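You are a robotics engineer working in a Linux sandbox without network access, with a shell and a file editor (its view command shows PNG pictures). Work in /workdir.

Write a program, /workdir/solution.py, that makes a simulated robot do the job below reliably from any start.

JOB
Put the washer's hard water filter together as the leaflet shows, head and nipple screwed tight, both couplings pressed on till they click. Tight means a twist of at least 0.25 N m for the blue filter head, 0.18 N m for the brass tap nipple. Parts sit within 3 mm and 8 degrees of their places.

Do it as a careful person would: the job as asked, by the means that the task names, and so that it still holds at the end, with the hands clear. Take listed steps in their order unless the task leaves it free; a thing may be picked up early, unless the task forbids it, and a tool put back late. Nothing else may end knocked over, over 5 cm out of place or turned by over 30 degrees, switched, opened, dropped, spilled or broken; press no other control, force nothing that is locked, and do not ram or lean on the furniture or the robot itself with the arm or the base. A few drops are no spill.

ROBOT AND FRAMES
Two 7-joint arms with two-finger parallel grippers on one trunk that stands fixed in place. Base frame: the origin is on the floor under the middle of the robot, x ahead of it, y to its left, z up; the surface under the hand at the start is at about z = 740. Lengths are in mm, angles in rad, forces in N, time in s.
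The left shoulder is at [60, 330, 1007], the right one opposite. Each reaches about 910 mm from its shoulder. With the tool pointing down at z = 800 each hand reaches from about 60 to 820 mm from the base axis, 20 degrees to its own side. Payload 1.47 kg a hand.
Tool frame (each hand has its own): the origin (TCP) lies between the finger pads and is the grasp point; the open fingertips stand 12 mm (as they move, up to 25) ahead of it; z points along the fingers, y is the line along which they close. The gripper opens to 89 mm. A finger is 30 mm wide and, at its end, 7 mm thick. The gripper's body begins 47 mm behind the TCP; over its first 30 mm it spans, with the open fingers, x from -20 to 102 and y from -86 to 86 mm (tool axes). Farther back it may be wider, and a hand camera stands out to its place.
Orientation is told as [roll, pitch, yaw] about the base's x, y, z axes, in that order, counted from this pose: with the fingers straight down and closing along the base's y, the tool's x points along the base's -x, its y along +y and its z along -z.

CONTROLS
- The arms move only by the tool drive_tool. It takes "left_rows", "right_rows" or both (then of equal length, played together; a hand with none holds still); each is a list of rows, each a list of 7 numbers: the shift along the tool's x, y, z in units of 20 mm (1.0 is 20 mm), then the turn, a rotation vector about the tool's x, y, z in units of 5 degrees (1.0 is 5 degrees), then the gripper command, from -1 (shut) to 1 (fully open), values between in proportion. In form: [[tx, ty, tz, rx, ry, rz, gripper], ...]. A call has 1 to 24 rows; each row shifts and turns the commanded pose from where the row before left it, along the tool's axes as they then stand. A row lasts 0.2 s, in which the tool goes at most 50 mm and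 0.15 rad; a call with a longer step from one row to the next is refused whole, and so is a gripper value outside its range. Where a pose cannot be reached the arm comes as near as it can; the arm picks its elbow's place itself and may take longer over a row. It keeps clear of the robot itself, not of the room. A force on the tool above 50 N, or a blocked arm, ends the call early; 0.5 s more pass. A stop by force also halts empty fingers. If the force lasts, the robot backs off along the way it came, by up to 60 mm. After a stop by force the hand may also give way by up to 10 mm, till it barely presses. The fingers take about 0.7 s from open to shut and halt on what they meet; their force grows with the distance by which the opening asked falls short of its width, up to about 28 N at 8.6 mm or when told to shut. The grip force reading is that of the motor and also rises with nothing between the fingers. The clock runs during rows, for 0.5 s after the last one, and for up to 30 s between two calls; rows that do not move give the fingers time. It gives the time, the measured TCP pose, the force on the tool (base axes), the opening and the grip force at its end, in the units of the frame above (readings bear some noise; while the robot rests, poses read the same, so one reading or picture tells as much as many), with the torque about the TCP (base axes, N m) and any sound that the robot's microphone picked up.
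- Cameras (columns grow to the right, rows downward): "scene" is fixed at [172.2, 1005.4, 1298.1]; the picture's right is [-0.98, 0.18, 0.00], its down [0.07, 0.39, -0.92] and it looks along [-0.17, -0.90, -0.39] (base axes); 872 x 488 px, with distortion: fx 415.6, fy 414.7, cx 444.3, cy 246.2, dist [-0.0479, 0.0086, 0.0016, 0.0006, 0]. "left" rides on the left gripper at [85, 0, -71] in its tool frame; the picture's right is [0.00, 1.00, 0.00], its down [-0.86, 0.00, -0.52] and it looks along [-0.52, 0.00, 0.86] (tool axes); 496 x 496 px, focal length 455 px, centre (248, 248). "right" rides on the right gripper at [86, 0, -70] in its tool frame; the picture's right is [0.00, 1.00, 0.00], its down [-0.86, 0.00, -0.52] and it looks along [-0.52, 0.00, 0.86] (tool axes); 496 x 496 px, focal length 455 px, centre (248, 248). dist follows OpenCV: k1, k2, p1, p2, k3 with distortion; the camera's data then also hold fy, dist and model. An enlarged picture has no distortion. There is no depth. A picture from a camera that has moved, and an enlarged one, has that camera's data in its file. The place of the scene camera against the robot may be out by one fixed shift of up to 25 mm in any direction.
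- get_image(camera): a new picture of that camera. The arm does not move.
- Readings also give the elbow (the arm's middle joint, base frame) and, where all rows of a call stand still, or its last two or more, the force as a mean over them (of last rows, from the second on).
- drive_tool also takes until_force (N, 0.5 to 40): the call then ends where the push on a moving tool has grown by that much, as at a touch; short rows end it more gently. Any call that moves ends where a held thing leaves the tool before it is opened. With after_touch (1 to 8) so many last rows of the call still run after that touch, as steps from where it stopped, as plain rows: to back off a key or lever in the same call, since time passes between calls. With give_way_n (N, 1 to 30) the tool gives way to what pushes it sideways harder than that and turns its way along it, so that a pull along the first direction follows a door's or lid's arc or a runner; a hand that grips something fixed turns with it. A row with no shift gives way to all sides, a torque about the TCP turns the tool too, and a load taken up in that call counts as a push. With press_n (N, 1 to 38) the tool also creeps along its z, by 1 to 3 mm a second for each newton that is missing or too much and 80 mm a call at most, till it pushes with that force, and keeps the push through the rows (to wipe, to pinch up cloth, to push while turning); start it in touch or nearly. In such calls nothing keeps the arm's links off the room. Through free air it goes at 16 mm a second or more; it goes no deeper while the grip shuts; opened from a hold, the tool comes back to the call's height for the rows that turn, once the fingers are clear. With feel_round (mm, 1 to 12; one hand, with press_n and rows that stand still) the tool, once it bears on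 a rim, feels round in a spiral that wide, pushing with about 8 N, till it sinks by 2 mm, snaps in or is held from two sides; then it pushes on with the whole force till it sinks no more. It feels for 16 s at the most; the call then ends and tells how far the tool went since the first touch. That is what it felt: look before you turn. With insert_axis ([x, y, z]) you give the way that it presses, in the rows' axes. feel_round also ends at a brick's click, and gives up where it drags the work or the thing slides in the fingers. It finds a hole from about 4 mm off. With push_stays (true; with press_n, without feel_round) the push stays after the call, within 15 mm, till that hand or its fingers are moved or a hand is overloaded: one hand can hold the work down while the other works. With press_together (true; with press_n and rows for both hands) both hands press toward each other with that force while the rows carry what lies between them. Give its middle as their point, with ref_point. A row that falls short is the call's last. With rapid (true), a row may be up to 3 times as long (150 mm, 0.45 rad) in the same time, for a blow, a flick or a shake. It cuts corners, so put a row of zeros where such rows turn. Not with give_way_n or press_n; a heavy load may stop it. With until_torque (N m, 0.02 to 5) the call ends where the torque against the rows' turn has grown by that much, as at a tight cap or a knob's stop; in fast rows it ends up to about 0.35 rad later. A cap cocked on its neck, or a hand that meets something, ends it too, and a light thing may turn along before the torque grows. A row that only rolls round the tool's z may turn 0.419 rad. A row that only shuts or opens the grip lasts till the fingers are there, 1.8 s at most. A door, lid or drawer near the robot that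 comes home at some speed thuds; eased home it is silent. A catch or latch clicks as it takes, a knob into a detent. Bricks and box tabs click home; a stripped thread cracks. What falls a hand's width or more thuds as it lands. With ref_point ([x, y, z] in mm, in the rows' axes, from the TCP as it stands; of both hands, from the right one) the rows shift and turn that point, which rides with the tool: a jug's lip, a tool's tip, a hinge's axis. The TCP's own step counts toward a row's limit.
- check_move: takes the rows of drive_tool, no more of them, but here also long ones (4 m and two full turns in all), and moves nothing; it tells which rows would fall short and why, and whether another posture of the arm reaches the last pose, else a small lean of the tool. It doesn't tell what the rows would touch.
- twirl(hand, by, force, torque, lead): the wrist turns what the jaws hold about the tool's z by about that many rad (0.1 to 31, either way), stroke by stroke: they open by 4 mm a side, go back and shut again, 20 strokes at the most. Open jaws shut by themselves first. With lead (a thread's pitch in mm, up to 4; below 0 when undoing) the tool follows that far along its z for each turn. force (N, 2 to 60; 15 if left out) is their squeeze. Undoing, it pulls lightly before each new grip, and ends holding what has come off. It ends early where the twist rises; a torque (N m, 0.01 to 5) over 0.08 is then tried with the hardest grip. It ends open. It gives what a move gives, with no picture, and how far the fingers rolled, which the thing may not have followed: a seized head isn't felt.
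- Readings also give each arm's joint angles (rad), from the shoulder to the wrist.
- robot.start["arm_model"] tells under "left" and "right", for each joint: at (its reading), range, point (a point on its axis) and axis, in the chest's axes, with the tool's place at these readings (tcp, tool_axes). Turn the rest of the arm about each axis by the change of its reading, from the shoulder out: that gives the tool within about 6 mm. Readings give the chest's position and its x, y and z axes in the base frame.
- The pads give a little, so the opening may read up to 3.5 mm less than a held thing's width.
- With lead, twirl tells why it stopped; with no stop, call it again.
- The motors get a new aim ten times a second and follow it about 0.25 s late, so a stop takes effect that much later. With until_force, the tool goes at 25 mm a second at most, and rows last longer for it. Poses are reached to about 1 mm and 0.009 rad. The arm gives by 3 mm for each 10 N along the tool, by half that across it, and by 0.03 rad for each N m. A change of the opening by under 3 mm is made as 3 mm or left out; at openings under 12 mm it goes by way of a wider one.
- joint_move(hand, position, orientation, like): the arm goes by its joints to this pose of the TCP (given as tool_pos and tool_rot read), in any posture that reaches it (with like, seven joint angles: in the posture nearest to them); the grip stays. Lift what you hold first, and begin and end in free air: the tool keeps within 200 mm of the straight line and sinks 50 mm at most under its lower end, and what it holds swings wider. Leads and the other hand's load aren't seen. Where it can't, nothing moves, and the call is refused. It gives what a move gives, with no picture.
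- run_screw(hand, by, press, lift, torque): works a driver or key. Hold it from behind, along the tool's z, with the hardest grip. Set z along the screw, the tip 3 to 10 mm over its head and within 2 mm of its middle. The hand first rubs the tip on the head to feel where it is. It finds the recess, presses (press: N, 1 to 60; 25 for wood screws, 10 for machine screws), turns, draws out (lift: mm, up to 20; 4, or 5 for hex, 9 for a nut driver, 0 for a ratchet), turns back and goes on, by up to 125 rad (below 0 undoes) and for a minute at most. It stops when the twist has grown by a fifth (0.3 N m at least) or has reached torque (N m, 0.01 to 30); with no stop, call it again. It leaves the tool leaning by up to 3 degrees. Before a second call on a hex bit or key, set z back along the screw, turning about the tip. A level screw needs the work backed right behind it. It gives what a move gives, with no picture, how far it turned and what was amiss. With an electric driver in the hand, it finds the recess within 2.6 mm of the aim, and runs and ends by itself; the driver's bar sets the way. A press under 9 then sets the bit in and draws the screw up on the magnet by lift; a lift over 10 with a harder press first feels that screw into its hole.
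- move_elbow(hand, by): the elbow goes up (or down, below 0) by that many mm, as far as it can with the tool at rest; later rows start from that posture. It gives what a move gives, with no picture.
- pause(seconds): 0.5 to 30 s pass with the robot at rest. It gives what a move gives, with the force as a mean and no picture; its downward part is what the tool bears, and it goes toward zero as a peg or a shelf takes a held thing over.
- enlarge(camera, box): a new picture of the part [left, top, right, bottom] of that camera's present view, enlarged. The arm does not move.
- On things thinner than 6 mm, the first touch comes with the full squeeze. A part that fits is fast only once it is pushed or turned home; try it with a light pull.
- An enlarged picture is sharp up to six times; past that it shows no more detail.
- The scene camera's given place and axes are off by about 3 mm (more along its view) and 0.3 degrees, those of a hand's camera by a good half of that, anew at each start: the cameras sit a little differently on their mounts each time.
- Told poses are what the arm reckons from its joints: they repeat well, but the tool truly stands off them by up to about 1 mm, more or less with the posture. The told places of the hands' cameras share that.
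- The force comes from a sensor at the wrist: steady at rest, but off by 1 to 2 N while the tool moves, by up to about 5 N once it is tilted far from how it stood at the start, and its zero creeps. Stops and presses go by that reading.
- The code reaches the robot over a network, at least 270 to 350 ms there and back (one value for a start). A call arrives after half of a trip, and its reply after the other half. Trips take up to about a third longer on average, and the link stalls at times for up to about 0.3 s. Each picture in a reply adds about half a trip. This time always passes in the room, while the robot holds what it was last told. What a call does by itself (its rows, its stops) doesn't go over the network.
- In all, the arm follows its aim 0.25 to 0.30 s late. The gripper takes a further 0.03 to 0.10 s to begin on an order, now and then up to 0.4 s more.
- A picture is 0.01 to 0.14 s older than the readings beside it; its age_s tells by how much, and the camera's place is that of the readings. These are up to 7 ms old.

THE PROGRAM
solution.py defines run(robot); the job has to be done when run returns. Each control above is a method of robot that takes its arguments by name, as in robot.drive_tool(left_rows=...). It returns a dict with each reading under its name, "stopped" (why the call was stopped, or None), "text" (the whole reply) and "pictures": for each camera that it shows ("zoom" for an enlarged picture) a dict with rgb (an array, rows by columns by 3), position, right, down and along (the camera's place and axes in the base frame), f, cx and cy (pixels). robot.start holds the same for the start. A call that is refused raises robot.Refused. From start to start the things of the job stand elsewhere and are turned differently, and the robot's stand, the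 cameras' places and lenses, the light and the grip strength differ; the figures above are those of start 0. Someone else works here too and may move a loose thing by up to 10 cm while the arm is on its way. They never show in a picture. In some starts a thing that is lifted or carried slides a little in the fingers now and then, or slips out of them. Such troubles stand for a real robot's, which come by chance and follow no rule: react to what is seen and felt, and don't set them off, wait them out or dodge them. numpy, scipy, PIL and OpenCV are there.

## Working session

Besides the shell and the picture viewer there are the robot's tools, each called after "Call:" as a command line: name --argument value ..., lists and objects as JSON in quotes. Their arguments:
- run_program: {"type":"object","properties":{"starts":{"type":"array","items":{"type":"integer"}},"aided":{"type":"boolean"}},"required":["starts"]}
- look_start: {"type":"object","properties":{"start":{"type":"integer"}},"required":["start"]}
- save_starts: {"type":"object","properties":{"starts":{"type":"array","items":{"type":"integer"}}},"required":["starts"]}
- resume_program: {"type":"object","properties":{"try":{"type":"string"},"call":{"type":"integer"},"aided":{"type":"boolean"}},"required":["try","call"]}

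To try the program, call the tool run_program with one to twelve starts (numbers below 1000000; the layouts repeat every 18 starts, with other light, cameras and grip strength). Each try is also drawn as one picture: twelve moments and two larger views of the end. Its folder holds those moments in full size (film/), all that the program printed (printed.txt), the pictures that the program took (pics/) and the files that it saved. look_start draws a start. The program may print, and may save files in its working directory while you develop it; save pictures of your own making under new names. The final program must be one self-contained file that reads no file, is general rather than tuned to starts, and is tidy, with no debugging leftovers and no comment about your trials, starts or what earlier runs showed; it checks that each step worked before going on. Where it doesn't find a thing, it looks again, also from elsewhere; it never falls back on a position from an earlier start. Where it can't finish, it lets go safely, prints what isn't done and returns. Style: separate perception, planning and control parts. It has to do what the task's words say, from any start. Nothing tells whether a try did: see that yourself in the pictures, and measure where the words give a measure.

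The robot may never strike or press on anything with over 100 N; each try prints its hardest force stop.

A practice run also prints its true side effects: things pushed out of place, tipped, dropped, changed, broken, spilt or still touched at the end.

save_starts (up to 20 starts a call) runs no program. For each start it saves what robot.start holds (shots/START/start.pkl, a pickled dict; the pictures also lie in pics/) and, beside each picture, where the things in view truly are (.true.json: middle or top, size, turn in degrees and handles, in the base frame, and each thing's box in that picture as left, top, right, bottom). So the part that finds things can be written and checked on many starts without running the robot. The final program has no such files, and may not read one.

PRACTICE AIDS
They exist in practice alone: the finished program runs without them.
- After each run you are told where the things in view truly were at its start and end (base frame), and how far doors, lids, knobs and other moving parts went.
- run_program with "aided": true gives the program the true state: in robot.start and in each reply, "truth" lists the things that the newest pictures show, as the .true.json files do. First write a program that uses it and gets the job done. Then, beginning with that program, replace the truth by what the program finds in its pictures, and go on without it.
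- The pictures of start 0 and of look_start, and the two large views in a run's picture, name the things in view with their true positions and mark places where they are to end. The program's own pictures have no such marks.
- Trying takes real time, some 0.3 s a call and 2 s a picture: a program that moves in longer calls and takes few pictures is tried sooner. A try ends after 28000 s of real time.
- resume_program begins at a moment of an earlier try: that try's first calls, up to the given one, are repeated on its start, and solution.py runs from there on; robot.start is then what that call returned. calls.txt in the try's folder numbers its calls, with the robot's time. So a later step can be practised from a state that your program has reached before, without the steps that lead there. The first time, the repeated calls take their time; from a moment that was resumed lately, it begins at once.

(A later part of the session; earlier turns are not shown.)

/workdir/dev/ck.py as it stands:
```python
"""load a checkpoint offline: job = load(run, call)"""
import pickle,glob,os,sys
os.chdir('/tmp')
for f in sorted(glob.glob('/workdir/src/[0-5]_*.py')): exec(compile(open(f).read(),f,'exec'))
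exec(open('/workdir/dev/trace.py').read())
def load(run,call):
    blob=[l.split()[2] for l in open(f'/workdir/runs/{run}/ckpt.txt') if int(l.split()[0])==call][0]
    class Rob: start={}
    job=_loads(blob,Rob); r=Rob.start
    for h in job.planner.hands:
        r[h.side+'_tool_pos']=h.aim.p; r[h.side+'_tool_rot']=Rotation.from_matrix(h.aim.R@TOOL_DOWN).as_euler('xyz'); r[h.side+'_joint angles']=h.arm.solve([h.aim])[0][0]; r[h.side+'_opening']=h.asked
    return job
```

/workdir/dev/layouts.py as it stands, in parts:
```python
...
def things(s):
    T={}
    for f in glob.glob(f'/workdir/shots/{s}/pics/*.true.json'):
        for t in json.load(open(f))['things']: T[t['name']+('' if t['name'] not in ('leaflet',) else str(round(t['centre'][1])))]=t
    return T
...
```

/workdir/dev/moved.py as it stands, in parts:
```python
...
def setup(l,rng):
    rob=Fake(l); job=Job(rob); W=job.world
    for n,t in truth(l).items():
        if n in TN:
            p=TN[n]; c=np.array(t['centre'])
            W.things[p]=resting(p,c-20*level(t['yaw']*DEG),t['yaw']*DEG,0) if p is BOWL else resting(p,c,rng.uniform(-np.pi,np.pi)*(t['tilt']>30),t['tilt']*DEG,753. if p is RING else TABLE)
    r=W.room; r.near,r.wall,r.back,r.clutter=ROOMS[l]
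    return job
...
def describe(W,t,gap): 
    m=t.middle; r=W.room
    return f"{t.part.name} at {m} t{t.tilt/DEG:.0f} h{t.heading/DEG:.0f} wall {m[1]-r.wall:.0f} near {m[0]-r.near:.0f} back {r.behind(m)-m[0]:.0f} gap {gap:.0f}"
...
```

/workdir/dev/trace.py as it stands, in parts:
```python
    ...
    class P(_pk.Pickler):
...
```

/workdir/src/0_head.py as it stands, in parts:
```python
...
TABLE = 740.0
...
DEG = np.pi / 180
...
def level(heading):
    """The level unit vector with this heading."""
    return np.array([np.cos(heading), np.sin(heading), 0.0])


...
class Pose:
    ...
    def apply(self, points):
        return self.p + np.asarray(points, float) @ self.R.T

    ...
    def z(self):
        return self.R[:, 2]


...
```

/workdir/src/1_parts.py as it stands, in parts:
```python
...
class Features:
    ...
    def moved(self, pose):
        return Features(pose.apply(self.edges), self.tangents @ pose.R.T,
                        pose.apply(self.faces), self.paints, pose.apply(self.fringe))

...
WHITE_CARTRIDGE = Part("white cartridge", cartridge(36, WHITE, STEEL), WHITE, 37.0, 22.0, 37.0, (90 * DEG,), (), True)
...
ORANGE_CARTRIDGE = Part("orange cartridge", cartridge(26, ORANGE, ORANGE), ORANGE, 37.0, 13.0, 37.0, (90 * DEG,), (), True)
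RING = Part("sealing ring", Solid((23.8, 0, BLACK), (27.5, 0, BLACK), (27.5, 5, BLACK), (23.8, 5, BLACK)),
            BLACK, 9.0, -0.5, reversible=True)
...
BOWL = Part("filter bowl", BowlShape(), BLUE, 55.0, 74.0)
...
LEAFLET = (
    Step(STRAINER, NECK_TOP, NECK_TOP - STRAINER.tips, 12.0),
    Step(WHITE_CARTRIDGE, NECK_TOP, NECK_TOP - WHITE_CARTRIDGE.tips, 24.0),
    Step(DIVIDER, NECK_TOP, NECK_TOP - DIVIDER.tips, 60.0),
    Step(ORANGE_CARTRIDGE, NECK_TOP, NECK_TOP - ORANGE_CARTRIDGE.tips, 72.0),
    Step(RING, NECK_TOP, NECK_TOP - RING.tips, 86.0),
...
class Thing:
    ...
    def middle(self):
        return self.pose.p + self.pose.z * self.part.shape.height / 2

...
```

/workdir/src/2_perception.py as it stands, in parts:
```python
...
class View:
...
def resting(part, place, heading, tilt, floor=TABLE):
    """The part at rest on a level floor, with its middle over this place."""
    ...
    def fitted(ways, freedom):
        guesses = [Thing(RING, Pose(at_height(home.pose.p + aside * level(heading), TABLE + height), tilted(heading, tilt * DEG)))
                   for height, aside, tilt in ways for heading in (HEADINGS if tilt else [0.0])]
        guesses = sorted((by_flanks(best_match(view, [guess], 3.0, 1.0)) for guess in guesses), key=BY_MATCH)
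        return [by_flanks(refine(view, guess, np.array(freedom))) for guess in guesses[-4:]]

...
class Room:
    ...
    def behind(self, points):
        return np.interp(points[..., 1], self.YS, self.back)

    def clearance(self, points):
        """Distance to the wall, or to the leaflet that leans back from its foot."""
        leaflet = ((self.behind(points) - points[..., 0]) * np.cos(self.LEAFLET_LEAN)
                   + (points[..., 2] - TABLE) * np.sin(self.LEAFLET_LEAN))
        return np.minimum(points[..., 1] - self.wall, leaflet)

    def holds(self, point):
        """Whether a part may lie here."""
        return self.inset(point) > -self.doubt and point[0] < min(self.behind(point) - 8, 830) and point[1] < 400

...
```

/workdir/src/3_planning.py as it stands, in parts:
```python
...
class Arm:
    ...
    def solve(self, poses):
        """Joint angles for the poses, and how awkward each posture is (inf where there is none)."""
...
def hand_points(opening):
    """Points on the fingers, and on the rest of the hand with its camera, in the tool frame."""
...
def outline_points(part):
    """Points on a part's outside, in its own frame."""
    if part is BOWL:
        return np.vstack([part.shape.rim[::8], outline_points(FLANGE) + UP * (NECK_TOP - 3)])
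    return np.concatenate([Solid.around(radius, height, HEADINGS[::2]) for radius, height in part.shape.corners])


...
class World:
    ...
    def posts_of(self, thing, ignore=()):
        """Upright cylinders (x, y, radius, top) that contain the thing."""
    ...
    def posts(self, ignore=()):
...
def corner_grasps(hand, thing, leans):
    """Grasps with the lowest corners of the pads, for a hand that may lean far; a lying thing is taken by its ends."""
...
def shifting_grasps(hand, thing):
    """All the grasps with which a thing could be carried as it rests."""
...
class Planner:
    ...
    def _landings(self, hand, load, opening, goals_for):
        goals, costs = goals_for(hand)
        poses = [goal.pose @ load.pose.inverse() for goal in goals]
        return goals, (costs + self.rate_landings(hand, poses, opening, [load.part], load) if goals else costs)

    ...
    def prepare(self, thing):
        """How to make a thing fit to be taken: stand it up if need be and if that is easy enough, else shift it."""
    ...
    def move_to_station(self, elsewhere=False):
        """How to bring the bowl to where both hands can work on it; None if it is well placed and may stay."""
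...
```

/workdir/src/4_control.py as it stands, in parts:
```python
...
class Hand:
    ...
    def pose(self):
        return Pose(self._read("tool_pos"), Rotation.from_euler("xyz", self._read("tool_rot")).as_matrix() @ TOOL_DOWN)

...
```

```bash
cd /workdir; sed -n 120,160p dev/trace.py; grep -n "slipped" runs/051_start273/log.txt; awk '{print $1,$2}' runs/051_start273/ckpt.txt | tr '\n' ' '; n=$(grep -n "slipped" runs/051_start273/log.txt | head -1 | cut -d: -f1); sed -n "$((n-8)),$((n+60))p" runs/051_start273/log.txt | cut -c1-220
```

```text
def run(robot):
    if _BLOB:
        job = _loads(_BLOB, robot); globals()["_RESUMED"] = 1; Scout.survey = lambda self: None; _S["n"] = _N0; job.__dict__.setdefault("fetches", Counter())
    else: job = _MAKE(robot) if "_MAKE" in globals() else Job(robot)
    job.TRIES = _TRIES; _S["job"] = None
    try:
        if _EXP: _EXP(job)
        else:
            _S["job"] = job
            job.run()
    except Exception:
        _log("CRASH", _tb.format_exc()); print(_tb.format_exc()[-900:])
    r = job.world.room
    _log("END", len(job.done), f"cpu {_tm.process_time():.0f}")
    _pk.dump(dict(fits=_S["fits"], room=(r.near, r.wall, r.back, r.clutter)), open("fits.pkl", "wb"))
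164: 139  263.8 TROUBLE Trouble the orange cartridge has slipped
28 fit 33 fit 65 seat 79 fit 86 seat 99 fit 106 seat 120 fit 138 seat 141 fit 157 fit 169 fit 181 fit 193 fit 201 fit 210 fit 223 fit 231 fit 244 fit 256 fit  133  253.5     L joint [537.8, 236.6, 852.3] h-60 l0 dq0.01 F [-0.1, 0.2, -0.2] T [-0.02, -0.02, 0.0] o 54.7 
 134  253.5   recheck p49 orange cartridge m0.90 at [539.8 237.1 753. ] tilt 0.0 h0 moved [1.9 0.9 0. ] err [-1.2  1.1  0. ] true tilt 0
 135  255.2     L rows1 g55 [540.1, 237.1, 837.6] h-60 l0 F [-0.1, 0.0, -0.2] T [-0.01, -0.02, 0.0] o 54.7 
 136  259.0     L rows10 g55 f5 [539.6, 237.2, 776.6] h-60 l0 F [-0.3, 0.1, -0.1] T [-0.02, -0.05, 0.0] o 54.7 
 137  260.5     L rows1 g26 [539.6, 237.2, 776.9] h-60 l0 F [-0.2, 0.2, -0.2] T [-0.04, -0.03, -0.01] o 36.5 
 138  261.9     L rows3 g26 [539.0, 237.4, 804.5] h-60 l0 F [-0.3, 0.2, -0.5] T [-0.03, -0.05, 0.0] o 36.5 
 138  261.9 SEAT left orange cartridge
 139  263.8     L joint [509.9, -48.8, 886.7] h-63 l1 dq0.33 F [-5.0, -6.9, 1.9] T [0.62, -0.45, -0.05] o 26.0 stopped (left hand): the held thing left the tool; the commanded pose is now the measured one
 139  263.8 TROUBLE Trouble the orange cartridge has slipped
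 139  263.8 MAKE_SAFE
 140  265.0     L rows1 g0 [518.3, -35.1, 883.0] h-62 l0 F [0.0, 0.1, -0.3] T [-0.01, -0.01, 0.0] o 0.0 
 141  268.1     L rows6 g0 f15 [518.4, -35.0, 938.4] h-62 l0 F [-0.3, 0.3, -0.6] T [-0.03, -0.04, -0.01] o 0.0 
 141  268.1 FIT orange cartridge
 142  270.9     L joint [259.7, 530.1, 1080.0] h-50 l0 dq0.05 F [-0.1, 0.3, -0.3] T [-0.06, -0.03, 0.0] o 0.0 
 143  273.3     R joint [443.3, -48.2, 1030.5] h180 l11 dq0.15 F [0.0, -0.2, 0.1] T [0.05, 0.0, 0.0] o 88.7 
 145  276.1     L rows1 g89 [259.9, 530.0, 1079.9] h-50 l0 F [-0.1, 0.1, -0.2] T [-0.03, -0.04, -0.01] o 88.7 
 146  278.5     R joint [280.0, -364.7, 1079.7] h80 l0 dq0.01 F [0.2, -0.1, 0.1] T [0.01, 0.04, 0.0] o 88.7 
 147  281.2     L joint [348.5, 116.7, 1171.6] h-175 l7 dq0.01 F [-0.3, 0.5, -0.3] T [-0.08, -0.07, 0.01] o 88.7 
 149  284.6     L joint [259.3, 530.3, 1079.9] h-50 l0 dq0.05 F [-0.4, 0.0, -0.3] T [-0.03, -0.05, -0.01] o 88.7 
 150  287.0     R joint [430.0, -199.7, 1060.0] h175 l0 dq0.00 F [0.0, -0.3, 0.5] T [0.04, 0.03, 0.0] o 88.7 
 151  288.6     R joint [328.4, -116.2, 1171.5] h175 l7 dq0.01 F [0.0, 0.1, -0.1] T [-0.02, 0.0, 0.01] o 88.7 
 153  291.6     R joint [308.4, -334.3, 1171.3] h150 l7 dq0.00 F [0.3, -0.1, 0.2] T [0.02, 0.05, -0.01] o 88.7 
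 155  294.6     R joint [513.7, -259.2, 1171.2] h165 l7 dq0.08 F [0.2, -0.2, -0.2] T [0.02, 0.02, 0.0] o 88.7 
 157  294.6   identify p55 orange cartridge m0.81 at [ 745.8 -135.2  758.5] tilt 92.5 h110 moved [-0.2  0.   0. ] err [ 0.8 -0.2 -0.5] true tilt 90
 157  294.6 STATION_BOWL
 157  294.6 TROUBLE NoWay no way to handle the orange cartridge
 157  294.6 MAKE_SAFE
 157  294.6 FIT orange cartridge
 157  294.6 MAKE_ROOM orange cartridge
 158  299.5     R joint [280.2, -364.6, 1079.6] h80 l0 dq0.03 F [-0.2, -0.1, 0.4] T [0.03, -0.02, -0.01] o 88.7 
 159  302.1     L joint [348.3, 116.5, 1171.4] h-175 l7 dq0.01 F [-0.3, 0.5, -0.2] T [-0.08, -0.06, 0.0] o 88.7 
 161  305.8     L joint [259.7, 530.5, 1080.0] h-50 l0 dq0.05 F [0.0, 0.2, -0.2] T [-0.04, -0.02, -0.01] o 88.7 
 162  308.2     R joint [430.6, -199.2, 1059.6] h175 l0 dq0.01 F [-0.3, -0.3, 0.0] T [0.05, -0.04, 0.0] o 88.7 
 163  309.7     R joint [328.5, -116.0, 1171.8] h175 l7 dq0.01 F [0.0, -0.1, 0.3] T [0.01, 0.01, 0.0] o 88.7 
 165  312.8     R joint [309.0, -334.3, 1171.7] h150 l7 dq0.00 F [0.0, 0.3, -0.1] T [-0.03, 0.02, 0.0] o 88.7 
 167  315.6     R joint [513.6, -259.8, 1171.7] h165 l7 dq0.08 F [0.0, 0.1, 0.2] T [-0.02, -0.01, 0.01] o 88.7 
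 169  315.6   identify p60 orange cartridge m0.81 at [ 745.5 -135.4  758.5] tilt 92.5 h110 moved [-0.6 -0.1  0. ] err [ 0.5 -0.4 -0.5] true tilt 90
 169  315.6 STATION_BOWL
 169  315.6 TROUBLE NoWay no way to handle the orange cartridge
 169  315.6 MAKE_SAFE
 169  315.6 FIT orange cartridge
 170  320.6     R joint [279.6, -364.9, 1079.6] h80 l0 dq0.03 F [0.1, -0.2, -0.2] T [0.04, 0.02, 0.0] o 88.7 
 171  323.2     L joint [347.9, 116.5, 1171.5] h-175 l7 dq0.01 F [-0.2, 0.3, -0.2] T [-0.06, -0.04, 0.0] o 88.7 
 173  326.6     L joint [259.6, 530.6, 1079.7] h-50 l0 dq0.05 F [0.0, 0.2, -0.2] T [-0.05, -0.01, -0.02] o 88.7 
 174  329.0     R joint [429.6, -200.0, 1060.2] h175 l0 dq0.01 F [0.0, -0.3, -0.2] T [0.04, 0.01, -0.02] o 88.7 
 175  330.5     R joint [328.5, -115.6, 1172.0] h175 l7 dq0.01 F [0.0, 0.2, -0.4] T [0.01, 0.02, 0.0] o 88.7 
 177  333.5     R joint [308.4, -334.0, 1172.0] h150 l7 dq0.00 F [0.1, 0.1, -0.2] T [-0.02, 0.03, 0.0] o 88.7 
 179  336.4     R joint [514.1, -259.9, 1170.3] h165 l7 dq0.08 F [0.2, 0.0, -0.3] T [0.0, 0.04, -0.01] o 88.7 
 181  336.4   identify p65 orange cartridge m0.82 at [ 745.3 -134.9  758.5] tilt 90.2 h111 moved [-0.1 -0.3 -0. ] err [ 0.3  0.1 -0.5] true tilt 90
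 181  336.4 STATION_BOWL
 181  336.4 TROUBLE NoWay no way to handle the orange cartridge
 181  336.4 MAKE_SAFE
 181  336.4 FIT orange cartridge
 182  341.2     R joint [279.5, -365.5, 1079.4] h80 l0 dq0.03 F [-0.1, -0.2, -0.1] T [0.04, 0.0, 0.0] o 88.7 
 183  343.9     L joint [348.6, 116.8, 1171.9] h-175 l7 dq0.01 F [-0.1, 0.4, -0.3] T [-0.06, -0.01, -0.01] o 88.7 
 185  347.5     L joint [259.2, 530.1, 1080.0] h-50 l0 dq0.05 F [0.0, 0.2, -0.3] T [-0.03, -0.03, -0.01] o 88.7 
 186  349.9     R joint [430.0, -199.6, 1060.1] h175 l0 dq0.01 F [0.0, -0.2, -0.2] T [0.03, 0.02, 0.0] o 88.7 
 187  351.4     R joint [328.2, -115.1, 1171.8] h175 l7 dq0.01 F [-0.3, 0.0, -0.3] T [0.0, 0.0, -0.01] o 88.7 
 189  354.5     R joint [308.5, -333.9, 1171.3] h150 l7 dq0.01 F [0.2, 0.1, -0.1] T [-0.02, 0.03, 0.0] o 88.7 
 191  358.1     R joint [512.6, -261.2, 1171.8] h165 l7 dq0.07 F [-0.3, -0.1, -0.1] T [0.0, -0.02, -0.01] o 88.7 
 193  358.1   identify p70 orange cartridge m0.80 at [ 745.6 -135.5  758.5] tilt 92.5 h110 moved [-0.2 -0.  -0. ] err [ 0.6 -0.5 -0.5] true tilt 90
 193  358.1 STATION_BOWL
 193  358.1 TROUBLE NoWay no way to handle the orange cartridge
 193  358.1 MAKE_SAFE
 193  358.1 FIT orange cartridge
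 193  358.1 MAKE_ROOM orange cartridge
 194  363.6     R joint [280.2, -365.5, 1079.7] h80 l0 dq0.03 F [-0.2, -0.4, 0.2] T [0.04, -0.02, 0.01] o 88.7 
 195  366.3     L joint [348.1, 116.5, 1171.8] h-175 l7 dq0.01 F [-0.3, 0.4, -0.4] T [-0.08, -0.04, 0.0] o 88.7 
 197  369.9     L joint [259.6, 530.6, 1079.9] h-50 l0 dq0.05 F [-0.1, 0.3, -0.3] T [-0.06, -0.03, -0.01] o 88.7 
```

View /workdir/runs/051_start273/film/11_496s.png

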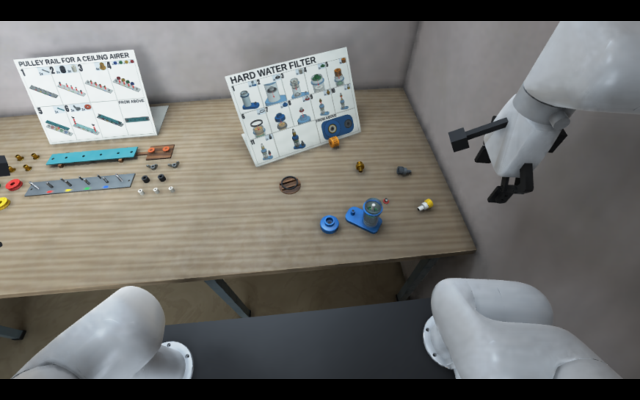

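```bash
cd /workdir; grep -n "class Room" src/2_perception.py; n=$(grep -n "class Room" src/2_perception.py | cut -d: -f1); sed -n "$n,\$p" src/2_perception.py
```

```text
448:class Room:
class Room:
    """The table as the pictures show it: its near edge, the wall at its right and what stands on it."""

    CELL = 5.0
    XS, YS = np.arange(150, 1000, CELL), np.arange(-750, 460, CELL)
    LEAFLET_LEAN = 33 * DEG

    def __init__(self):
        self.cells = np.stack(np.broadcast_arrays(self.XS[:, None], self.YS, TABLE), -1)
        self.colours = []
        self.near, self.wall, self.doubt = 250.0, -490.0, 90.0
        self.back = np.full(len(self.YS), 2000.0)
        self.clutter = []

    def add(self, view):
        pixels = view.project(self.cells).astype(np.float32)
        colour = cv2.remap(cv2.blur(view.rgb, (3, 3)), pixels[..., 0], pixels[..., 1], cv2.INTER_LINEAR)
        self.colours.append(np.where(view.shows(self.cells)[..., None], colour, np.nan))

    @staticmethod
    def _rise(places, layers, within):
        """Where, along the first axis of the layers, the values rise most."""
        steps = np.ma.masked_invalid(np.concatenate([layer[3:] - layer[:-3] for layer in layers], 1))
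        rises = np.ma.median(steps, axis=1).filled(0.0) * (steps.count(1) > 20)
        middles = (places[3:] + places[:-3]) / 2
        return float(middles[np.argmax(np.convolve(rises, np.ones(3), "same") * within(middles))])

    def measure(self, things):
        """Work out the bounds; every thing that was found lies inside them."""
        places = np.array([thing.middle[:2] for thing in things])
        self.doubt = 5.0
        light = [np.log(colour[:, self.YS > -450, 0] + 5) for colour in self.colours]
        self.near = self._rise(self.XS, light, lambda x: x < places[:, 0].min() - 15)
        warmth = [np.log((colour[..., 1] + 5) / (colour[..., 2] + 5))[self.XS > self.near + 20].T for colour in self.colours]
        self.wall = self._rise(self.YS, warmth, lambda y: y < places[:, 1].min() - 15)
        wood = np.max([paint_maps(np.nan_to_num(colour))[WOOD] for colour in self.colours], 0)
        seen = np.any([np.isfinite(colour[..., 0]) for colour in self.colours], 0)
        apart = np.linalg.norm(self.cells[:, :, None, :2] - places, axis=-1).min(-1)
        other = (wood < 0.35) & seen & (apart > 45) & (self.XS[:, None] > self.near + 25) & (self.YS > self.wall + 30)
        large = other & ndimage.binary_opening(ndimage.binary_closing(other, np.ones((3, 3))) | ~seen, np.ones((14, 14)))
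        large = ndimage.binary_opening(large, np.ones((3, 14)))
        self.back = ndimage.minimum_filter1d(np.where(large, self.XS[:, None], 2000.0).min(0), 13)
        small = ndimage.binary_opening(other & (apart > 110) & (self.XS[:, None] < self.back - 20), np.ones((3, 3)))
        self.clutter = [(*self.cells[box].mean((0, 1))[:2], self.CELL * np.hypot(*small[box].shape) / 2, TABLE + 40)
                        for box in ndimage.find_objects(ndimage.label(small)[0])]

    def behind(self, points):
        return np.interp(points[..., 1], self.YS, self.back)

    def clearance(self, points):
        """Distance to the wall, or to the leaflet that leans back from its foot."""
        leaflet = ((self.behind(points) - points[..., 0]) * np.cos(self.LEAFLET_LEAN)
                   + (points[..., 2] - TABLE) * np.sin(self.LEAFLET_LEAN))
        return np.minimum(points[..., 1] - self.wall, leaflet)

    def holds(self, point):
        """Whether a part may lie here."""
        return self.inset(point) > -self.doubt and point[0] < min(self.behind(point) - 8, 830) and point[1] < 400

    def inset(self, points):
        """How far inside the table's bounds the points lie."""
        return np.minimum.reduce([points[..., 0] - self.near, points[..., 1] - self.wall, self.behind(points) - points[..., 0]])
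```

```bash
cd /workdir; cat dev/show.py; ls runs/051_start273/pics | tail -12; cat > /tmp/t273.py <<'E'
exec(open('/workdir/dev/ck.py').read())
job=load('051_start273',141)
w=job.world; pl=job.planner
print(w.room.near,w.room.wall,[ (y,w.room.behind(np.array([0,y,0]))) for y in range(-300,100,20)])
th=resting(ORANGE_CARTRIDGE,np.array([745.5,-135.2,TABLE]),110*DEG,90*DEG)
print(th.middle)
w.things[ORANGE_CARTRIDGE]=th
for hand in pl.hands:
    gs=list(shifting_grasps(hand,th))
    ang,c=hand.arm.solve([g.pose for g in gs])
    print(hand.side,len(gs),np.isfinite(c).sum())
    for g,a,cc in zip(gs,ang,c):
        if np.isfinite(cc):
            gap=pl.clearance(hand,a[None],g.opening,[g.pose],ignore=[th.part],landing=True)[0]
            print('  ',g.width,g.pose.z.round(2),g.pose.R[:,0].round(2),round(cc,1),round(gap,1))
E
python3 /tmp/t273.py
```

```text
"""show.py run pics... [-s size] [-c cols] [-n no overlay]"""
import pickle,argparse,os
exec(open('/workdir/dev/pt.py').read())
PARTS={p.name:p for p in list(globals().values()) if isinstance(p,Part)}
def picfiles(run): return [None]+[f for f in sorted(glob.glob(f'{run}/pics/*.png')) if not os.path.basename(f).startswith('000_')]
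def unflat(t): return Thing(PARTS[t[0]],Pose(t[1],t[2]),t[3])
def fits(run): return pickle.load(open(run+'/fits.pkl','rb'))['fits']
def review(run,rec,files=None):
    L=Lens.__new__(Lens); L.mount=Pose(*rec['mount']); L.cast=rec['cast']; L.error=rec['error']; L.calibrated=rec['calibrated']
    L.pose_in=lambda p,t: camera_pose(p).shifted(-rec.get('shift',np.zeros(3)))
    v=View(load((files or picfiles(run))[rec['pic']]),L,None,rec['opening'],rec['focus'])
    for pts,m in rec['covers']: v.cover(pts,m)
    return v
def world(v,rec,key='out'):
    t=unflat(rec[key]); return Thing(t.part,v.tool@t.pose,t.match) if rec['fn']=='fit_in_hand' else t
def sheet(ims,cols,size,labels=None):
    rows=(len(ims)+cols-1)//cols; S=np.zeros((rows*size,cols*size,3),np.uint8)
    for i,im in enumerate(ims):
        im=cv2.resize(im,(size,size),interpolation=cv2.INTER_AREA)
        if labels: cv2.putText(im,labels[i],(3,13),0,.45,(255,255,0),1)
        S[i//cols*size:][:size,i%cols*size:][:,:size]=im
    Image.fromarray(S).save('/tmp/a.png')
if __name__=='__main__':
    a=argparse.ArgumentParser(); a.add_argument('run'); a.add_argument('p',nargs='+'); a.add_argument('-s',type=int,default=400); a.add_argument('-c',type=int,default=4); a.add_argument('-n',action='store_true'); a=a.parse_args()
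    ims=[];labs=[]; run=a.run
    for p in a.p:
        if not p.isdigit(): run=p; continue
        run=glob.glob(f'/workdir/runs/{run}')[0] if not run.startswith('/') else run
        F=picfiles(run); r=[r for r in fits(run) if r['pic']==int(p)]
        if r:
            v=review(run,r[-1],F); ims.append(overlay(v,[] if a.n else [world(v,r[-1])])); labs.append(f"p{p} {r[-1]['out'][0]} {r[-1]['out'][3]:.2f}")
        else: ims.append(load(F[int(p)])['rgb']); labs.append(f'p{p}')
    sheet(ims,min(a.c,len(ims)),a.s,labs)
293_right.json
293_right.png
295_right.json
295_right.png
296_zoom.json
296_zoom.png
300_left.json
300_left.png
304_right.json
304_right.png
305_zoom.json
305_zoom.png
282.5 -497.5 [(-300, np.float64(2000.0)), (-280, np.float64(2000.0)), (-260, np.float64(805.0)), (-240, np.float64(800.0)), (-220, np.float64(790.0)), (-200, np.float64(785.0)), (-180, np.float64(775.0)), (-160, np.float64(770.0)), (-140, np.float64(760.0)), (-120, np.float64(755.0)), (-100, np.float64(750.0)), (-80, np.float64(740.0)), (-60, np.float64(735.0)), (-40, np.float64(725.0)), (-20, np.float64(720.0)), (0, np.float64(710.0)), (20, np.float64(705.0)), (40, np.float64(695.0)), (60, np.float64(685.0)), (80, np.float64(685.0))]
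[ 745.5 -135.2  758.5]
left 86 6
   37.0 [ 0.3 -0.4 -0.8] [ 0.2 -0.8  0.5] 4.2 -12.3
   37.0 [ 0.3 -0.4 -0.8] [-0.2  0.8 -0.5] 4.2 -12.3
   37.0 [ 0.4 -0.2 -0.9] [ 0.2 -0.9  0.3] 3.4 -6.8
   37.0 [ 0.4 -0.2 -0.9] [-0.2  0.9 -0.3] 3.4 -6.8
   37.0 [ 0.4 -0.4 -0.8] [ 0.1 -0.9  0.5] 5.8 -7.4
   37.0 [ 0.4 -0.4 -0.8] [-0.1  0.9 -0.5] 5.8 -7.4
right 86 36
   37.0 [-0. -0. -1.] [ 0.3 -0.9  0. ] 2.7 -15.9
   37.0 [ 0.  0. -1.] [-0.3  0.9  0. ] 2.7 -15.9
   37.0 [ 0.1 -0.2 -1. ] [ 0.3 -0.9  0.2] 2.7 -15.8
   37.0 [ 0.1 -0.2 -1. ] [-0.3  0.9 -0.2] 2.7 -15.8
   37.0 [ 0.1 -0.3 -0.9] [ 0.3 -0.9  0.3] 2.8 -16.1
   37.0 [ 0.1 -0.3 -0.9] [-0.3  0.9 -0.3] 2.8 -16.1
   37.0 [-0.   0.5 -0.8] [ 0.4 -0.8 -0.5] 1.9 -12.1
   37.0 [-0.   0.5 -0.8] [-0.4  0.8  0.5] 1.9 -12.1
   37.0 [ 0.   0.4 -0.9] [ 0.4 -0.9 -0.3] 1.1 -11.8
   37.0 [ 0.   0.4 -0.9] [-0.4  0.9  0.3] 1.1 -11.8
   37.0 [ 0.1  0.2 -1. ] [ 0.4 -0.9 -0.2] 0.5 -11.6
   37.0 [ 0.1  0.2 -1. ] [-0.4  0.9  0.2] 0.5 -11.6
   37.0 [ 0.2  0.1 -1. ] [ 0.3 -0.9 -0. ] 0.2 -11.5
   37.0 [ 0.2  0.1 -1. ] [-0.3  0.9  0. ] 0.2 -11.5
   37.0 [ 0.2 -0.1 -1. ] [ 0.3 -0.9  0.2] 0.1 -11.3
   37.0 [ 0.2 -0.1 -1. ] [-0.3  0.9 -0.2] 0.1 -11.3
   37.0 [ 0.3 -0.3 -0.9] [ 0.3 -0.9  0.3] 0.4 -11.7
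   37.0 [ 0.3 -0.3 -0.9] [-0.3  0.9 -0.3] 0.4 -11.7
   37.0 [ 0.3 -0.4 -0.8] [ 0.2 -0.8  0.5] 0.9 -12.3
   37.0 [ 0.3 -0.4 -0.8] [-0.2  0.8 -0.5] 0.9 -12.3
   37.0 [ 0.1  0.6 -0.8] [ 0.4 -0.8 -0.5] 0.4 -7.2
   37.0 [ 0.1  0.6 -0.8] [-0.4  0.8  0.5] 0.4 -7.2
   37.0 [ 0.2  0.4 -0.9] [ 0.4 -0.8 -0.3] 0.0 -7.0
   37.0 [ 0.2  0.4 -0.9] [-0.4  0.8  0.3] 0.0 -7.0
   37.0 [ 0.2  0.3 -0.9] [ 0.4 -0.9 -0.2] 1.3 -6.8
   37.0 [ 0.2  0.3 -0.9] [-0.4  0.9  0.2] 1.3 -6.8
   37.0 [ 0.3  0.1 -0.9] [ 0.3 -0.9 -0. ] 2.4 -6.6
   37.0 [ 0.3  0.1 -0.9] [-0.3  0.9  0. ] 2.4 -6.6
   37.0 [ 0.3 -0.1 -0.9] [ 0.3 -0.9  0.2] 2.1 -6.4
   37.0 [ 0.3 -0.1 -0.9] [-0.3  0.9 -0.2] 2.1 -6.4
   37.0 [ 0.4 -0.2 -0.9] [ 0.2 -0.9  0.3] 0.8 -6.8
   37.0 [ 0.4 -0.2 -0.9] [-0.2  0.9 -0.3] 0.8 -6.8
   37.0 [ 0.4 -0.4 -0.8] [ 0.1 -0.9  0.5] 0.0 -7.4
   37.0 [ 0.4 -0.4 -0.8] [-0.1  0.9 -0.5] 0.0 -7.4
   26.0 [ 0. -0. -1.] [0.9 0.3 0. ] 2.8 -21.2
   26.0 [ 0. -0. -1.] [0.9 0.3 0. ] 2.8 -21.2<string>:100: DeprecationWarning: Pickle, copy, and deepcopy support will be removed from itertools in Python 3.14.
```

```bash
cd /workdir; python3 dev/show.py 051_start273 54 55 -s 500 -c 2 -n 2>&1 | tail -2; cat > /tmp/t273b.py <<'E'
exec(open('/workdir/dev/ck.py').read())
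job=load('051_start273',141)
w=job.world; pl=job.planner
th=resting(ORANGE_CARTRIDGE,np.array([745.5,-135.2,TABLE]),110*DEG,90*DEG)
w.things[ORANGE_CARTRIDGE]=th
hand=pl.hands[1]
for g in corner_grasps(hand,th,np.array([0,30,45,60])*DEG):
    a,c=hand.arm.solve([g.pose])
    gap=pl.clearance(hand,a,g.opening,[g.pose],ignore=[th.part],landing=True)[0]
    f,b=hand_points(round(g.opening))
    print(g.pose.z.round(2),g.pose.R[:,0].round(2),c.round(1),round(gap,1), w.room.clearance(g.pose.apply(f)).min().round(1), w.room.clearance(g.pose.apply(b)).min().round(1))
E
python3 /tmp/t273b.py 2>/dev/null; python3 -c "
import json,glob
for f in glob.glob('/workdir/shots/3/pics/*right.true.json')+glob.glob('/workdir/shots/3/pics/*scene.true.json'):
    d=json.load(open(f)); d=d['things'] if isinstance(d,dict) else d
    for t in d:
        if 'leaf' in t['name']: print(t)
"
```

```text
[ 0. -0. -1.] [0.9 0.3 0. ] [2.8] -21.2 6.6 -21.2
[-0.  0. -1.] [-0.9 -0.3  0. ] [inf] 6.6 6.6 24.8
[ 0.5  0.2 -0.9] [0.8 0.3 0.5] [inf] 5.2 5.2 39.9
[ 0.5  0.2 -0.9] [-0.8 -0.3 -0.5] [inf] 5.2 5.2 39.9
[ 0.7  0.2 -0.7] [0.7 0.2 0.7] [inf] 11.4 11.4 47.5
[ 0.7  0.2 -0.7] [-0.7 -0.2 -0.7] [inf] -2.2 11.4 47.5
[ 0.8  0.3 -0.5] [0.5 0.2 0.9] [inf] 8.7 17.5 55.0
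[ 0.8  0.3 -0.5] [-0.5 -0.2 -0.9] [inf] -16.8 17.5 55.0
[-0.  0. -1.] [-0.9 -0.3  0. ] [inf] 6.6 6.6 24.8
[ 0. -0. -1.] [0.9 0.3 0. ] [2.8] -21.2 6.6 -21.2
[-0.5 -0.2 -0.9] [-0.8 -0.3  0.5] [inf] -24.7 15.1 -24.7
[-0.5 -0.2 -0.9] [ 0.8  0.3 -0.5] [inf] -80.8 15.1 -80.8
[-0.7 -0.2 -0.7] [-0.7 -0.2  0.7] [inf] -60.2 8.9 -60.2
[-0.7 -0.2 -0.7] [ 0.7  0.2 -0.7] [inf] -107.2 8.9 -107.2
[-0.8 -0.3 -0.5] [-0.5 -0.2  0.9] [inf] -104.9 -0.0 -104.9
[-0.8 -0.3 -0.5] [ 0.5  0.2 -0.9] [inf] -123.1 -0.0 -123.1
{'name': 'leaflet', 'centre': [825.0, -19.0, 873.0], 'size': [420.0, 193.0, 265.0], 'yaw': -70.0, 'tilt': 0, 'foot_top_z': [740.0, 1005.0], 'box': [257, 388, 451, 496]}
{'name': 'leaflet', 'centre': [825.0, -19.0, 873.0], 'size': [420.0, 193.0, 265.0], 'yaw': -70.0, 'tilt': 0, 'foot_top_z': [740.0, 1005.0], 'box': [363, 50, 512, 195]}
```

View /tmp/a.png

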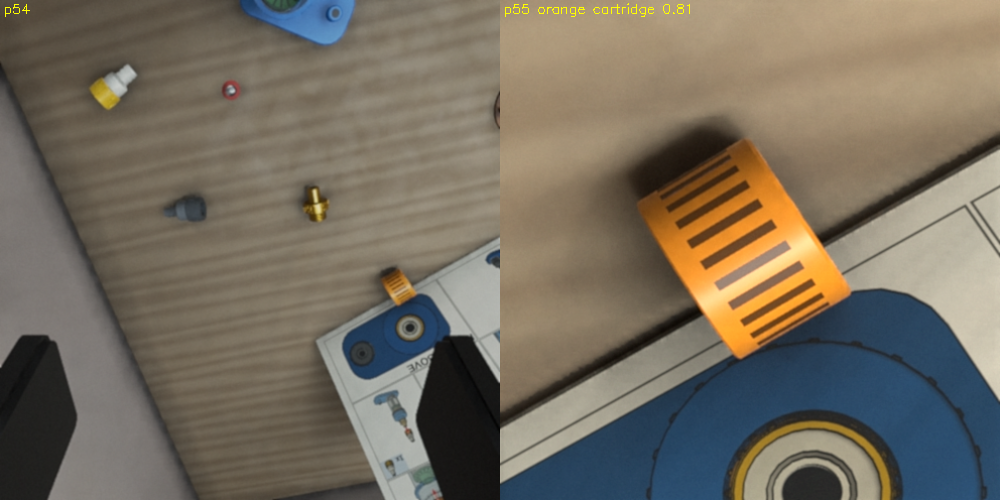

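```bash
cd /workdir; cat dev/moved.py; nproc; grep -n "def resting" -A28 src/2_perception.py
```

```text
"""can the planner still take a part that has been moved? moved.py layouts seed n"""
__name__='x'; exec(open('/workdir/dev/fake.py').read())
def setup(l,rng):
    rob=Fake(l); job=Job(rob); W=job.world
    for n,t in truth(l).items():
        if n in TN:
            p=TN[n]; c=np.array(t['centre'])
            W.things[p]=resting(p,c-20*level(t['yaw']*DEG),t['yaw']*DEG,0) if p is BOWL else resting(p,c,rng.uniform(-np.pi,np.pi)*(t['tilt']>30),t['tilt']*DEG,753. if p is RING else TABLE)
    r=W.room; r.near,r.wall,r.back,r.clutter=ROOMS[l]
    return job
def displaced(W,p,rng):
    t=W.things[p]
    for _ in range(200):
        d=level(rng.uniform(0,7))*rng.uniform(50,100)
        n=replace(t,pose=t.pose.shifted(d))
        if p is RING: n=resting(RING,n.middle,0,0)
        posts=W.posts([p]); 
        if p is RING: posts=np.vstack([posts,[*t.middle[:2],36,753]])
        own=np.array(W.posts_of(n))
        gap=(np.linalg.norm(own[:,None,:2]-posts[:,:2],axis=2)-posts[:,2]-own[:,2:3]).min()
        if gap>5 and (W.room.inset(np.column_stack([own[:,:2],own[:,3]]))-own[:,2]).min()>5: return n,gap
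    return t,99
def describe(W,t,gap): 
    m=t.middle; r=W.room
    return f"{t.part.name} at {m} t{t.tilt/DEG:.0f} h{t.heading/DEG:.0f} wall {m[1]-r.wall:.0f} near {m[0]-r.near:.0f} back {r.behind(m)-m[0]:.0f} gap {gap:.0f}"
if sys.argv[0].endswith('moved.py'):
  bad=tot=0; t0=time.time()
  for l in eval(sys.argv[1]):
    rng=np.random.default_rng(int(sys.argv[2])*100+l); job=setup(l,rng); W=job.world; P=job.planner
    for step in (None,)+LEAFLET:
        p=step.part if step else BOWL; t=W.things[p]
        for k in range(int(sys.argv[3])):
            W.things[p],gap=displaced(W,p,rng); n=W.things[p]; tot+=1
            try:
                if p is BOWL: P.move_to_station()
                elif not (n.tilt<.5 and P.grasp_to_fit(n,step)): P.prepare(n)
            except NoWay as e: bad+=1; print(l,describe(W,n,gap),flush=True)
            W.things[p]=t
        if p is BOWL:
            mv=P.move_to_station()
            if mv:
                g,gf=mv; goals,c=P._landings(g.hand,g.load,g.opening,gf); W.things[BOWL]=goals[int(np.argmin(c))]
        else:
            if p is RING: W.rest=t.middle
            del W.things[p]; W.fitted[p]=step.home
  print('failed',bad,'of',tot,f'{time.time()-t0:.0f}s')
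2
277:def resting(part, place, heading, tilt, floor=TABLE):
278-    """The part at rest on a level floor, with its middle over this place."""
279-    axes = tilted(heading, tilt)
280-    if part is BOWL:
281-        return Thing(part, Pose(at_height(place, floor), axes))
282-    origin = place - axes[:, 2] * part.shape.height / 2
283-    return Thing(part, Pose(at_height(origin, floor + part.shape.depth_below(axes[:, 2])), axes))
284-
285-
286-def come_to_rest(thing):
287-    """A thing that is let go on the table stays as it is, or rocks over its rim on to its foot."""
288-    part = thing.part
289-    if part is BOWL or any(abs(thing.tilt - tilt) < 10 * DEG for tilt in part.lies_at + part.lands_at):
290-        return thing
291-    return resting(part, thing.pose.p - part.shape.radius * (1 - np.cos(thing.tilt)) * level(thing.heading), 0.0, 0.0)
292-
293-
294-def ways_to_rest(part, view, spot, fallen):
295-    """All the ways in which the part could rest so as to show its key paint at this pixel."""
296-    if part is BOWL:
297-        centre = view.on_level(spot, TABLE + BASE_HEIGHT)
298-        return [resting(part, centre - 25 * level(h), h, 0.0) for h in HEADINGS]
299-    floors = (TABLE + REST_HEIGHT, TABLE) if part is RING else (TABLE,)
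300-    ways = [(0.0, 0.0, floor) for floor in floors]
301-    for tilt in part.lies_at + part.lands_at * fallen:
302-        ways += [(heading, tilt, TABLE) for heading in HEADINGS[:1 if tilt == np.pi else 12 if part.reversible else None]]
303-    guesses = []
304-    for way in ways:
305-        guess = resting(part, np.zeros(3), *way)
```

```bash
cd /workdir; cat > dev/against.py <<'E'
"""parts that have rolled against the leaflet or the wall: against.py layouts seed n"""
exec(open('/workdir/dev/moved.py').read())
bad=tot=0; t0=time.time(); tally=Counter(); fails=Counter()
for l in eval(sys.argv[1]):
    rng=np.random.default_rng(int(sys.argv[2])*100+l); job=setup(l,rng); W=job.world; P=job.planner; r=W.room
    mv=P.move_to_station()
    if mv:
        g,gf=mv; goals,c=P._landings(g.hand,g.load,g.opening,gf); W.things[BOWL]=goals[int(np.argmin(c))]
    for step in LEAFLET:
        p=step.part; t=W.things[p]
        for k in range(int(sys.argv[3]) if p in (WHITE_CARTRIDGE,ORANGE_CARTRIDGE) else int(sys.argv[3])//3 if p.lies_at else 0):
            for _ in range(100):
                way=rng.uniform(-2.0,1.0); start=W.things[BOWL].pose.p+[rng.uniform(-30,120),rng.uniform(-100,200),0]
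                head=way+np.pi/2*rng.choice([-1,1]) if p.reversible else rng.uniform(-np.pi,np.pi)
                for d in np.arange(0,600,2.):
                    n=resting(p,start+d*level(way),head,p.lies_at[0])
                    pts=n.pose.apply(outline_points(p))
                    if r.clearance(pts).min()<(0 if pts[:,1].min()>r.wall+3 else 2) : break
                else: continue
                own=np.array(W.posts_of(n)); posts=W.posts([p])
                gap=(np.linalg.norm(own[:,None,:2]-posts[:,:2],axis=2)-posts[:,2]-own[:,2:3]).min()
                if gap>5 and n.middle[0]>r.near+20 and d>0: break
            W.things[p]=n; kind=(p.name,'wall' if n.middle[1]-r.wall<40 else 'leaflet'); tally[kind]+=1
            try: P.prepare(n)
            except NoWay as e: fails[kind]+=1; print(l,describe(W,n,gap),'holds',r.holds(n.middle),flush=True)
        if p is RING: W.rest=t.middle
        del W.things[p]; W.fitted[p]=step.home
for k in sorted(tally): print(k,fails[k],'/',tally[k])
print(f'{time.time()-t0:.0f}s')
E
(python3 dev/against.py "range(0,9)" 1 3 > /tmp/ag1.txt 2>&1 & python3 dev/against.py "range(9,18)" 1 3 > /tmp/ag2.txt 2>&1; wait); tail -n 45 /tmp/ag1.txt; tail -n 14 /tmp/ag2.txt
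```

```text
3 orange cartridge at [ 399. -472.  758.] t90 h7 wall 21 near 122 back 1601 gap 45 holds True
3 screen washer at [ 543. -484.  748.] t112 h-121 wall 8 near 265 back 1457 gap 100 holds True
3 yellow coupling at [ 572. -480.  752.] t100 h-171 wall 13 near 294 back 1428 gap 83 holds True
4 white cartridge at [ 826. -569.  758.] t90 h21 wall 24 near 393 back 1174 gap 116 holds True
4 white cartridge at [919. -16. 758.] t90 h54 wall 576 near 487 back 762 gap 205 holds False
4 orange cartridge at [902. -66. 758.] t90 h-137 wall 526 near 469 back 13 gap 197 holds False
4 orange cartridge at [ 902. -123.  758.] t90 h51 wall 469 near 469 back 13 gap 177 holds False
4 screen washer at [ 907. -118.  748.] t112 h-151 wall 475 near 474 back 8 gap 197 holds False
4 tap nipple at [938.  -5. 754.] t92 h-34 wall 587 near 506 back 1062 gap 225 holds False
4 yellow coupling at [ 903. -123.  752.] t100 h-53 wall 469 near 470 back 12 gap 216 holds False
5 white cartridge at [818.  21. 758.] t90 h60 wall 513 near 391 back 21 gap 5 holds True
5 orange cartridge at [819.  90. 758.] t90 h84 wall 582 near 392 back 11 gap 53 holds True
5 orange cartridge at [ 664. -471.  758.] t90 h14 wall 22 near 237 back 1336 gap 24 holds True
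5 screen washer at [828. 130. 748.] t112 h-65 wall 622 near 400 back 2 gap 104 holds False
6 white cartridge at [ 691. -518.  758.] t90 h-160 wall 24 near 314 back 1309 gap 90 holds True
6 white cartridge at [ 780. -183.  758.] t90 h-141 wall 360 near 403 back 17 gap 25 holds True
6 orange cartridge at [ 776. -224.  758.] t90 h45 wall 319 near 399 back 14 gap 43 holds True
6 screen washer at [853.  20. 748.] t112 h9 wall 563 near 475 back 1147 gap 101 holds False
6 tap nipple at [1013.   30.  754.] t92 h-95 wall 573 near 636 back 987 gap 260 holds False
7 white cartridge at [ 530. -474.  758.] t90 h15 wall 23 near 197 back 1470 gap 23 holds True
7 white cartridge at [ 664. -472.  758.] t90 h-154 wall 26 near 331 back 1336 gap 82 holds True
7 orange cartridge at [ 871. -475.  758.] t90 h-127 wall 23 near 538 back 1129 gap 283 holds False
7 orange cartridge at [ 491. -477.  758.] t90 h7 wall 21 near 158 back 1509 gap 47 holds True
7 orange cartridge at [ 685. -475.  758.] t90 h-155 wall 22 near 352 back 1315 gap 103 holds True
7 screen washer at [ 620. -488.  748.] t112 h-96 wall 9 near 288 back 1380 gap 69 holds True
7 tap nipple at [791.  17. 754.] t92 h50 wall 515 near 458 back 9 gap 15 holds True
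7 yellow coupling at [ 547. -475.  752.] t100 h-126 wall 22 near 215 back 1453 gap 20 holds True
8 white cartridge at [ 699. -468.  758.] t90 h-166 wall 24 near 317 back 1301 gap 85 holds True
8 orange cartridge at [ 826. -328.  758.] t90 h39 wall 164 near 443 back 14 gap 49 holds True
8 orange cartridge at [ 737. -469.  758.] t90 h-144 wall 23 near 354 back 1263 gap 78 holds True
8 screen washer at [ 831. -233.  748.] t112 h-51 wall 259 near 449 back 4 gap 53 holds False
8 tap nipple at [ 467. -477.  754.] t92 h-156 wall 15 near 85 back 1533 gap 139 holds True
('grey coupling', 'leaflet') 0 / 7
('grey coupling', 'wall') 0 / 2
('orange cartridge', 'leaflet') 7 / 19
('orange cartridge', 'wall') 7 / 8
('screen washer', 'leaflet') 5 / 7
('screen washer', 'wall') 2 / 2
('tap nipple', 'leaflet') 3 / 7
('tap nipple', 'wall') 2 / 2
('white cartridge', 'leaflet') 5 / 17
('white cartridge', 'wall') 10 / 10
('yellow coupling', 'leaflet') 2 / 6
('yellow coupling', 'wall') 3 / 3
41s
17 grey coupling at [ 672. -177.  752.] t100 h-130 wall 315 near 395 back 18 gap 172 holds True
('grey coupling', 'leaflet') 4 / 8
('grey coupling', 'wall') 1 / 1
('orange cartridge', 'leaflet') 3 / 17
('orange cartridge', 'wall') 7 / 10
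('screen washer', 'leaflet') 4 / 7
('screen washer', 'wall') 2 / 2
('tap nipple', 'leaflet') 0 / 6
('tap nipple', 'wall') 3 / 3
('white cartridge', 'leaflet') 3 / 23
('white cartridge', 'wall') 3 / 4
('yellow coupling', 'leaflet') 0 / 7
('yellow coupling', 'wall') 2 / 2
37s
```

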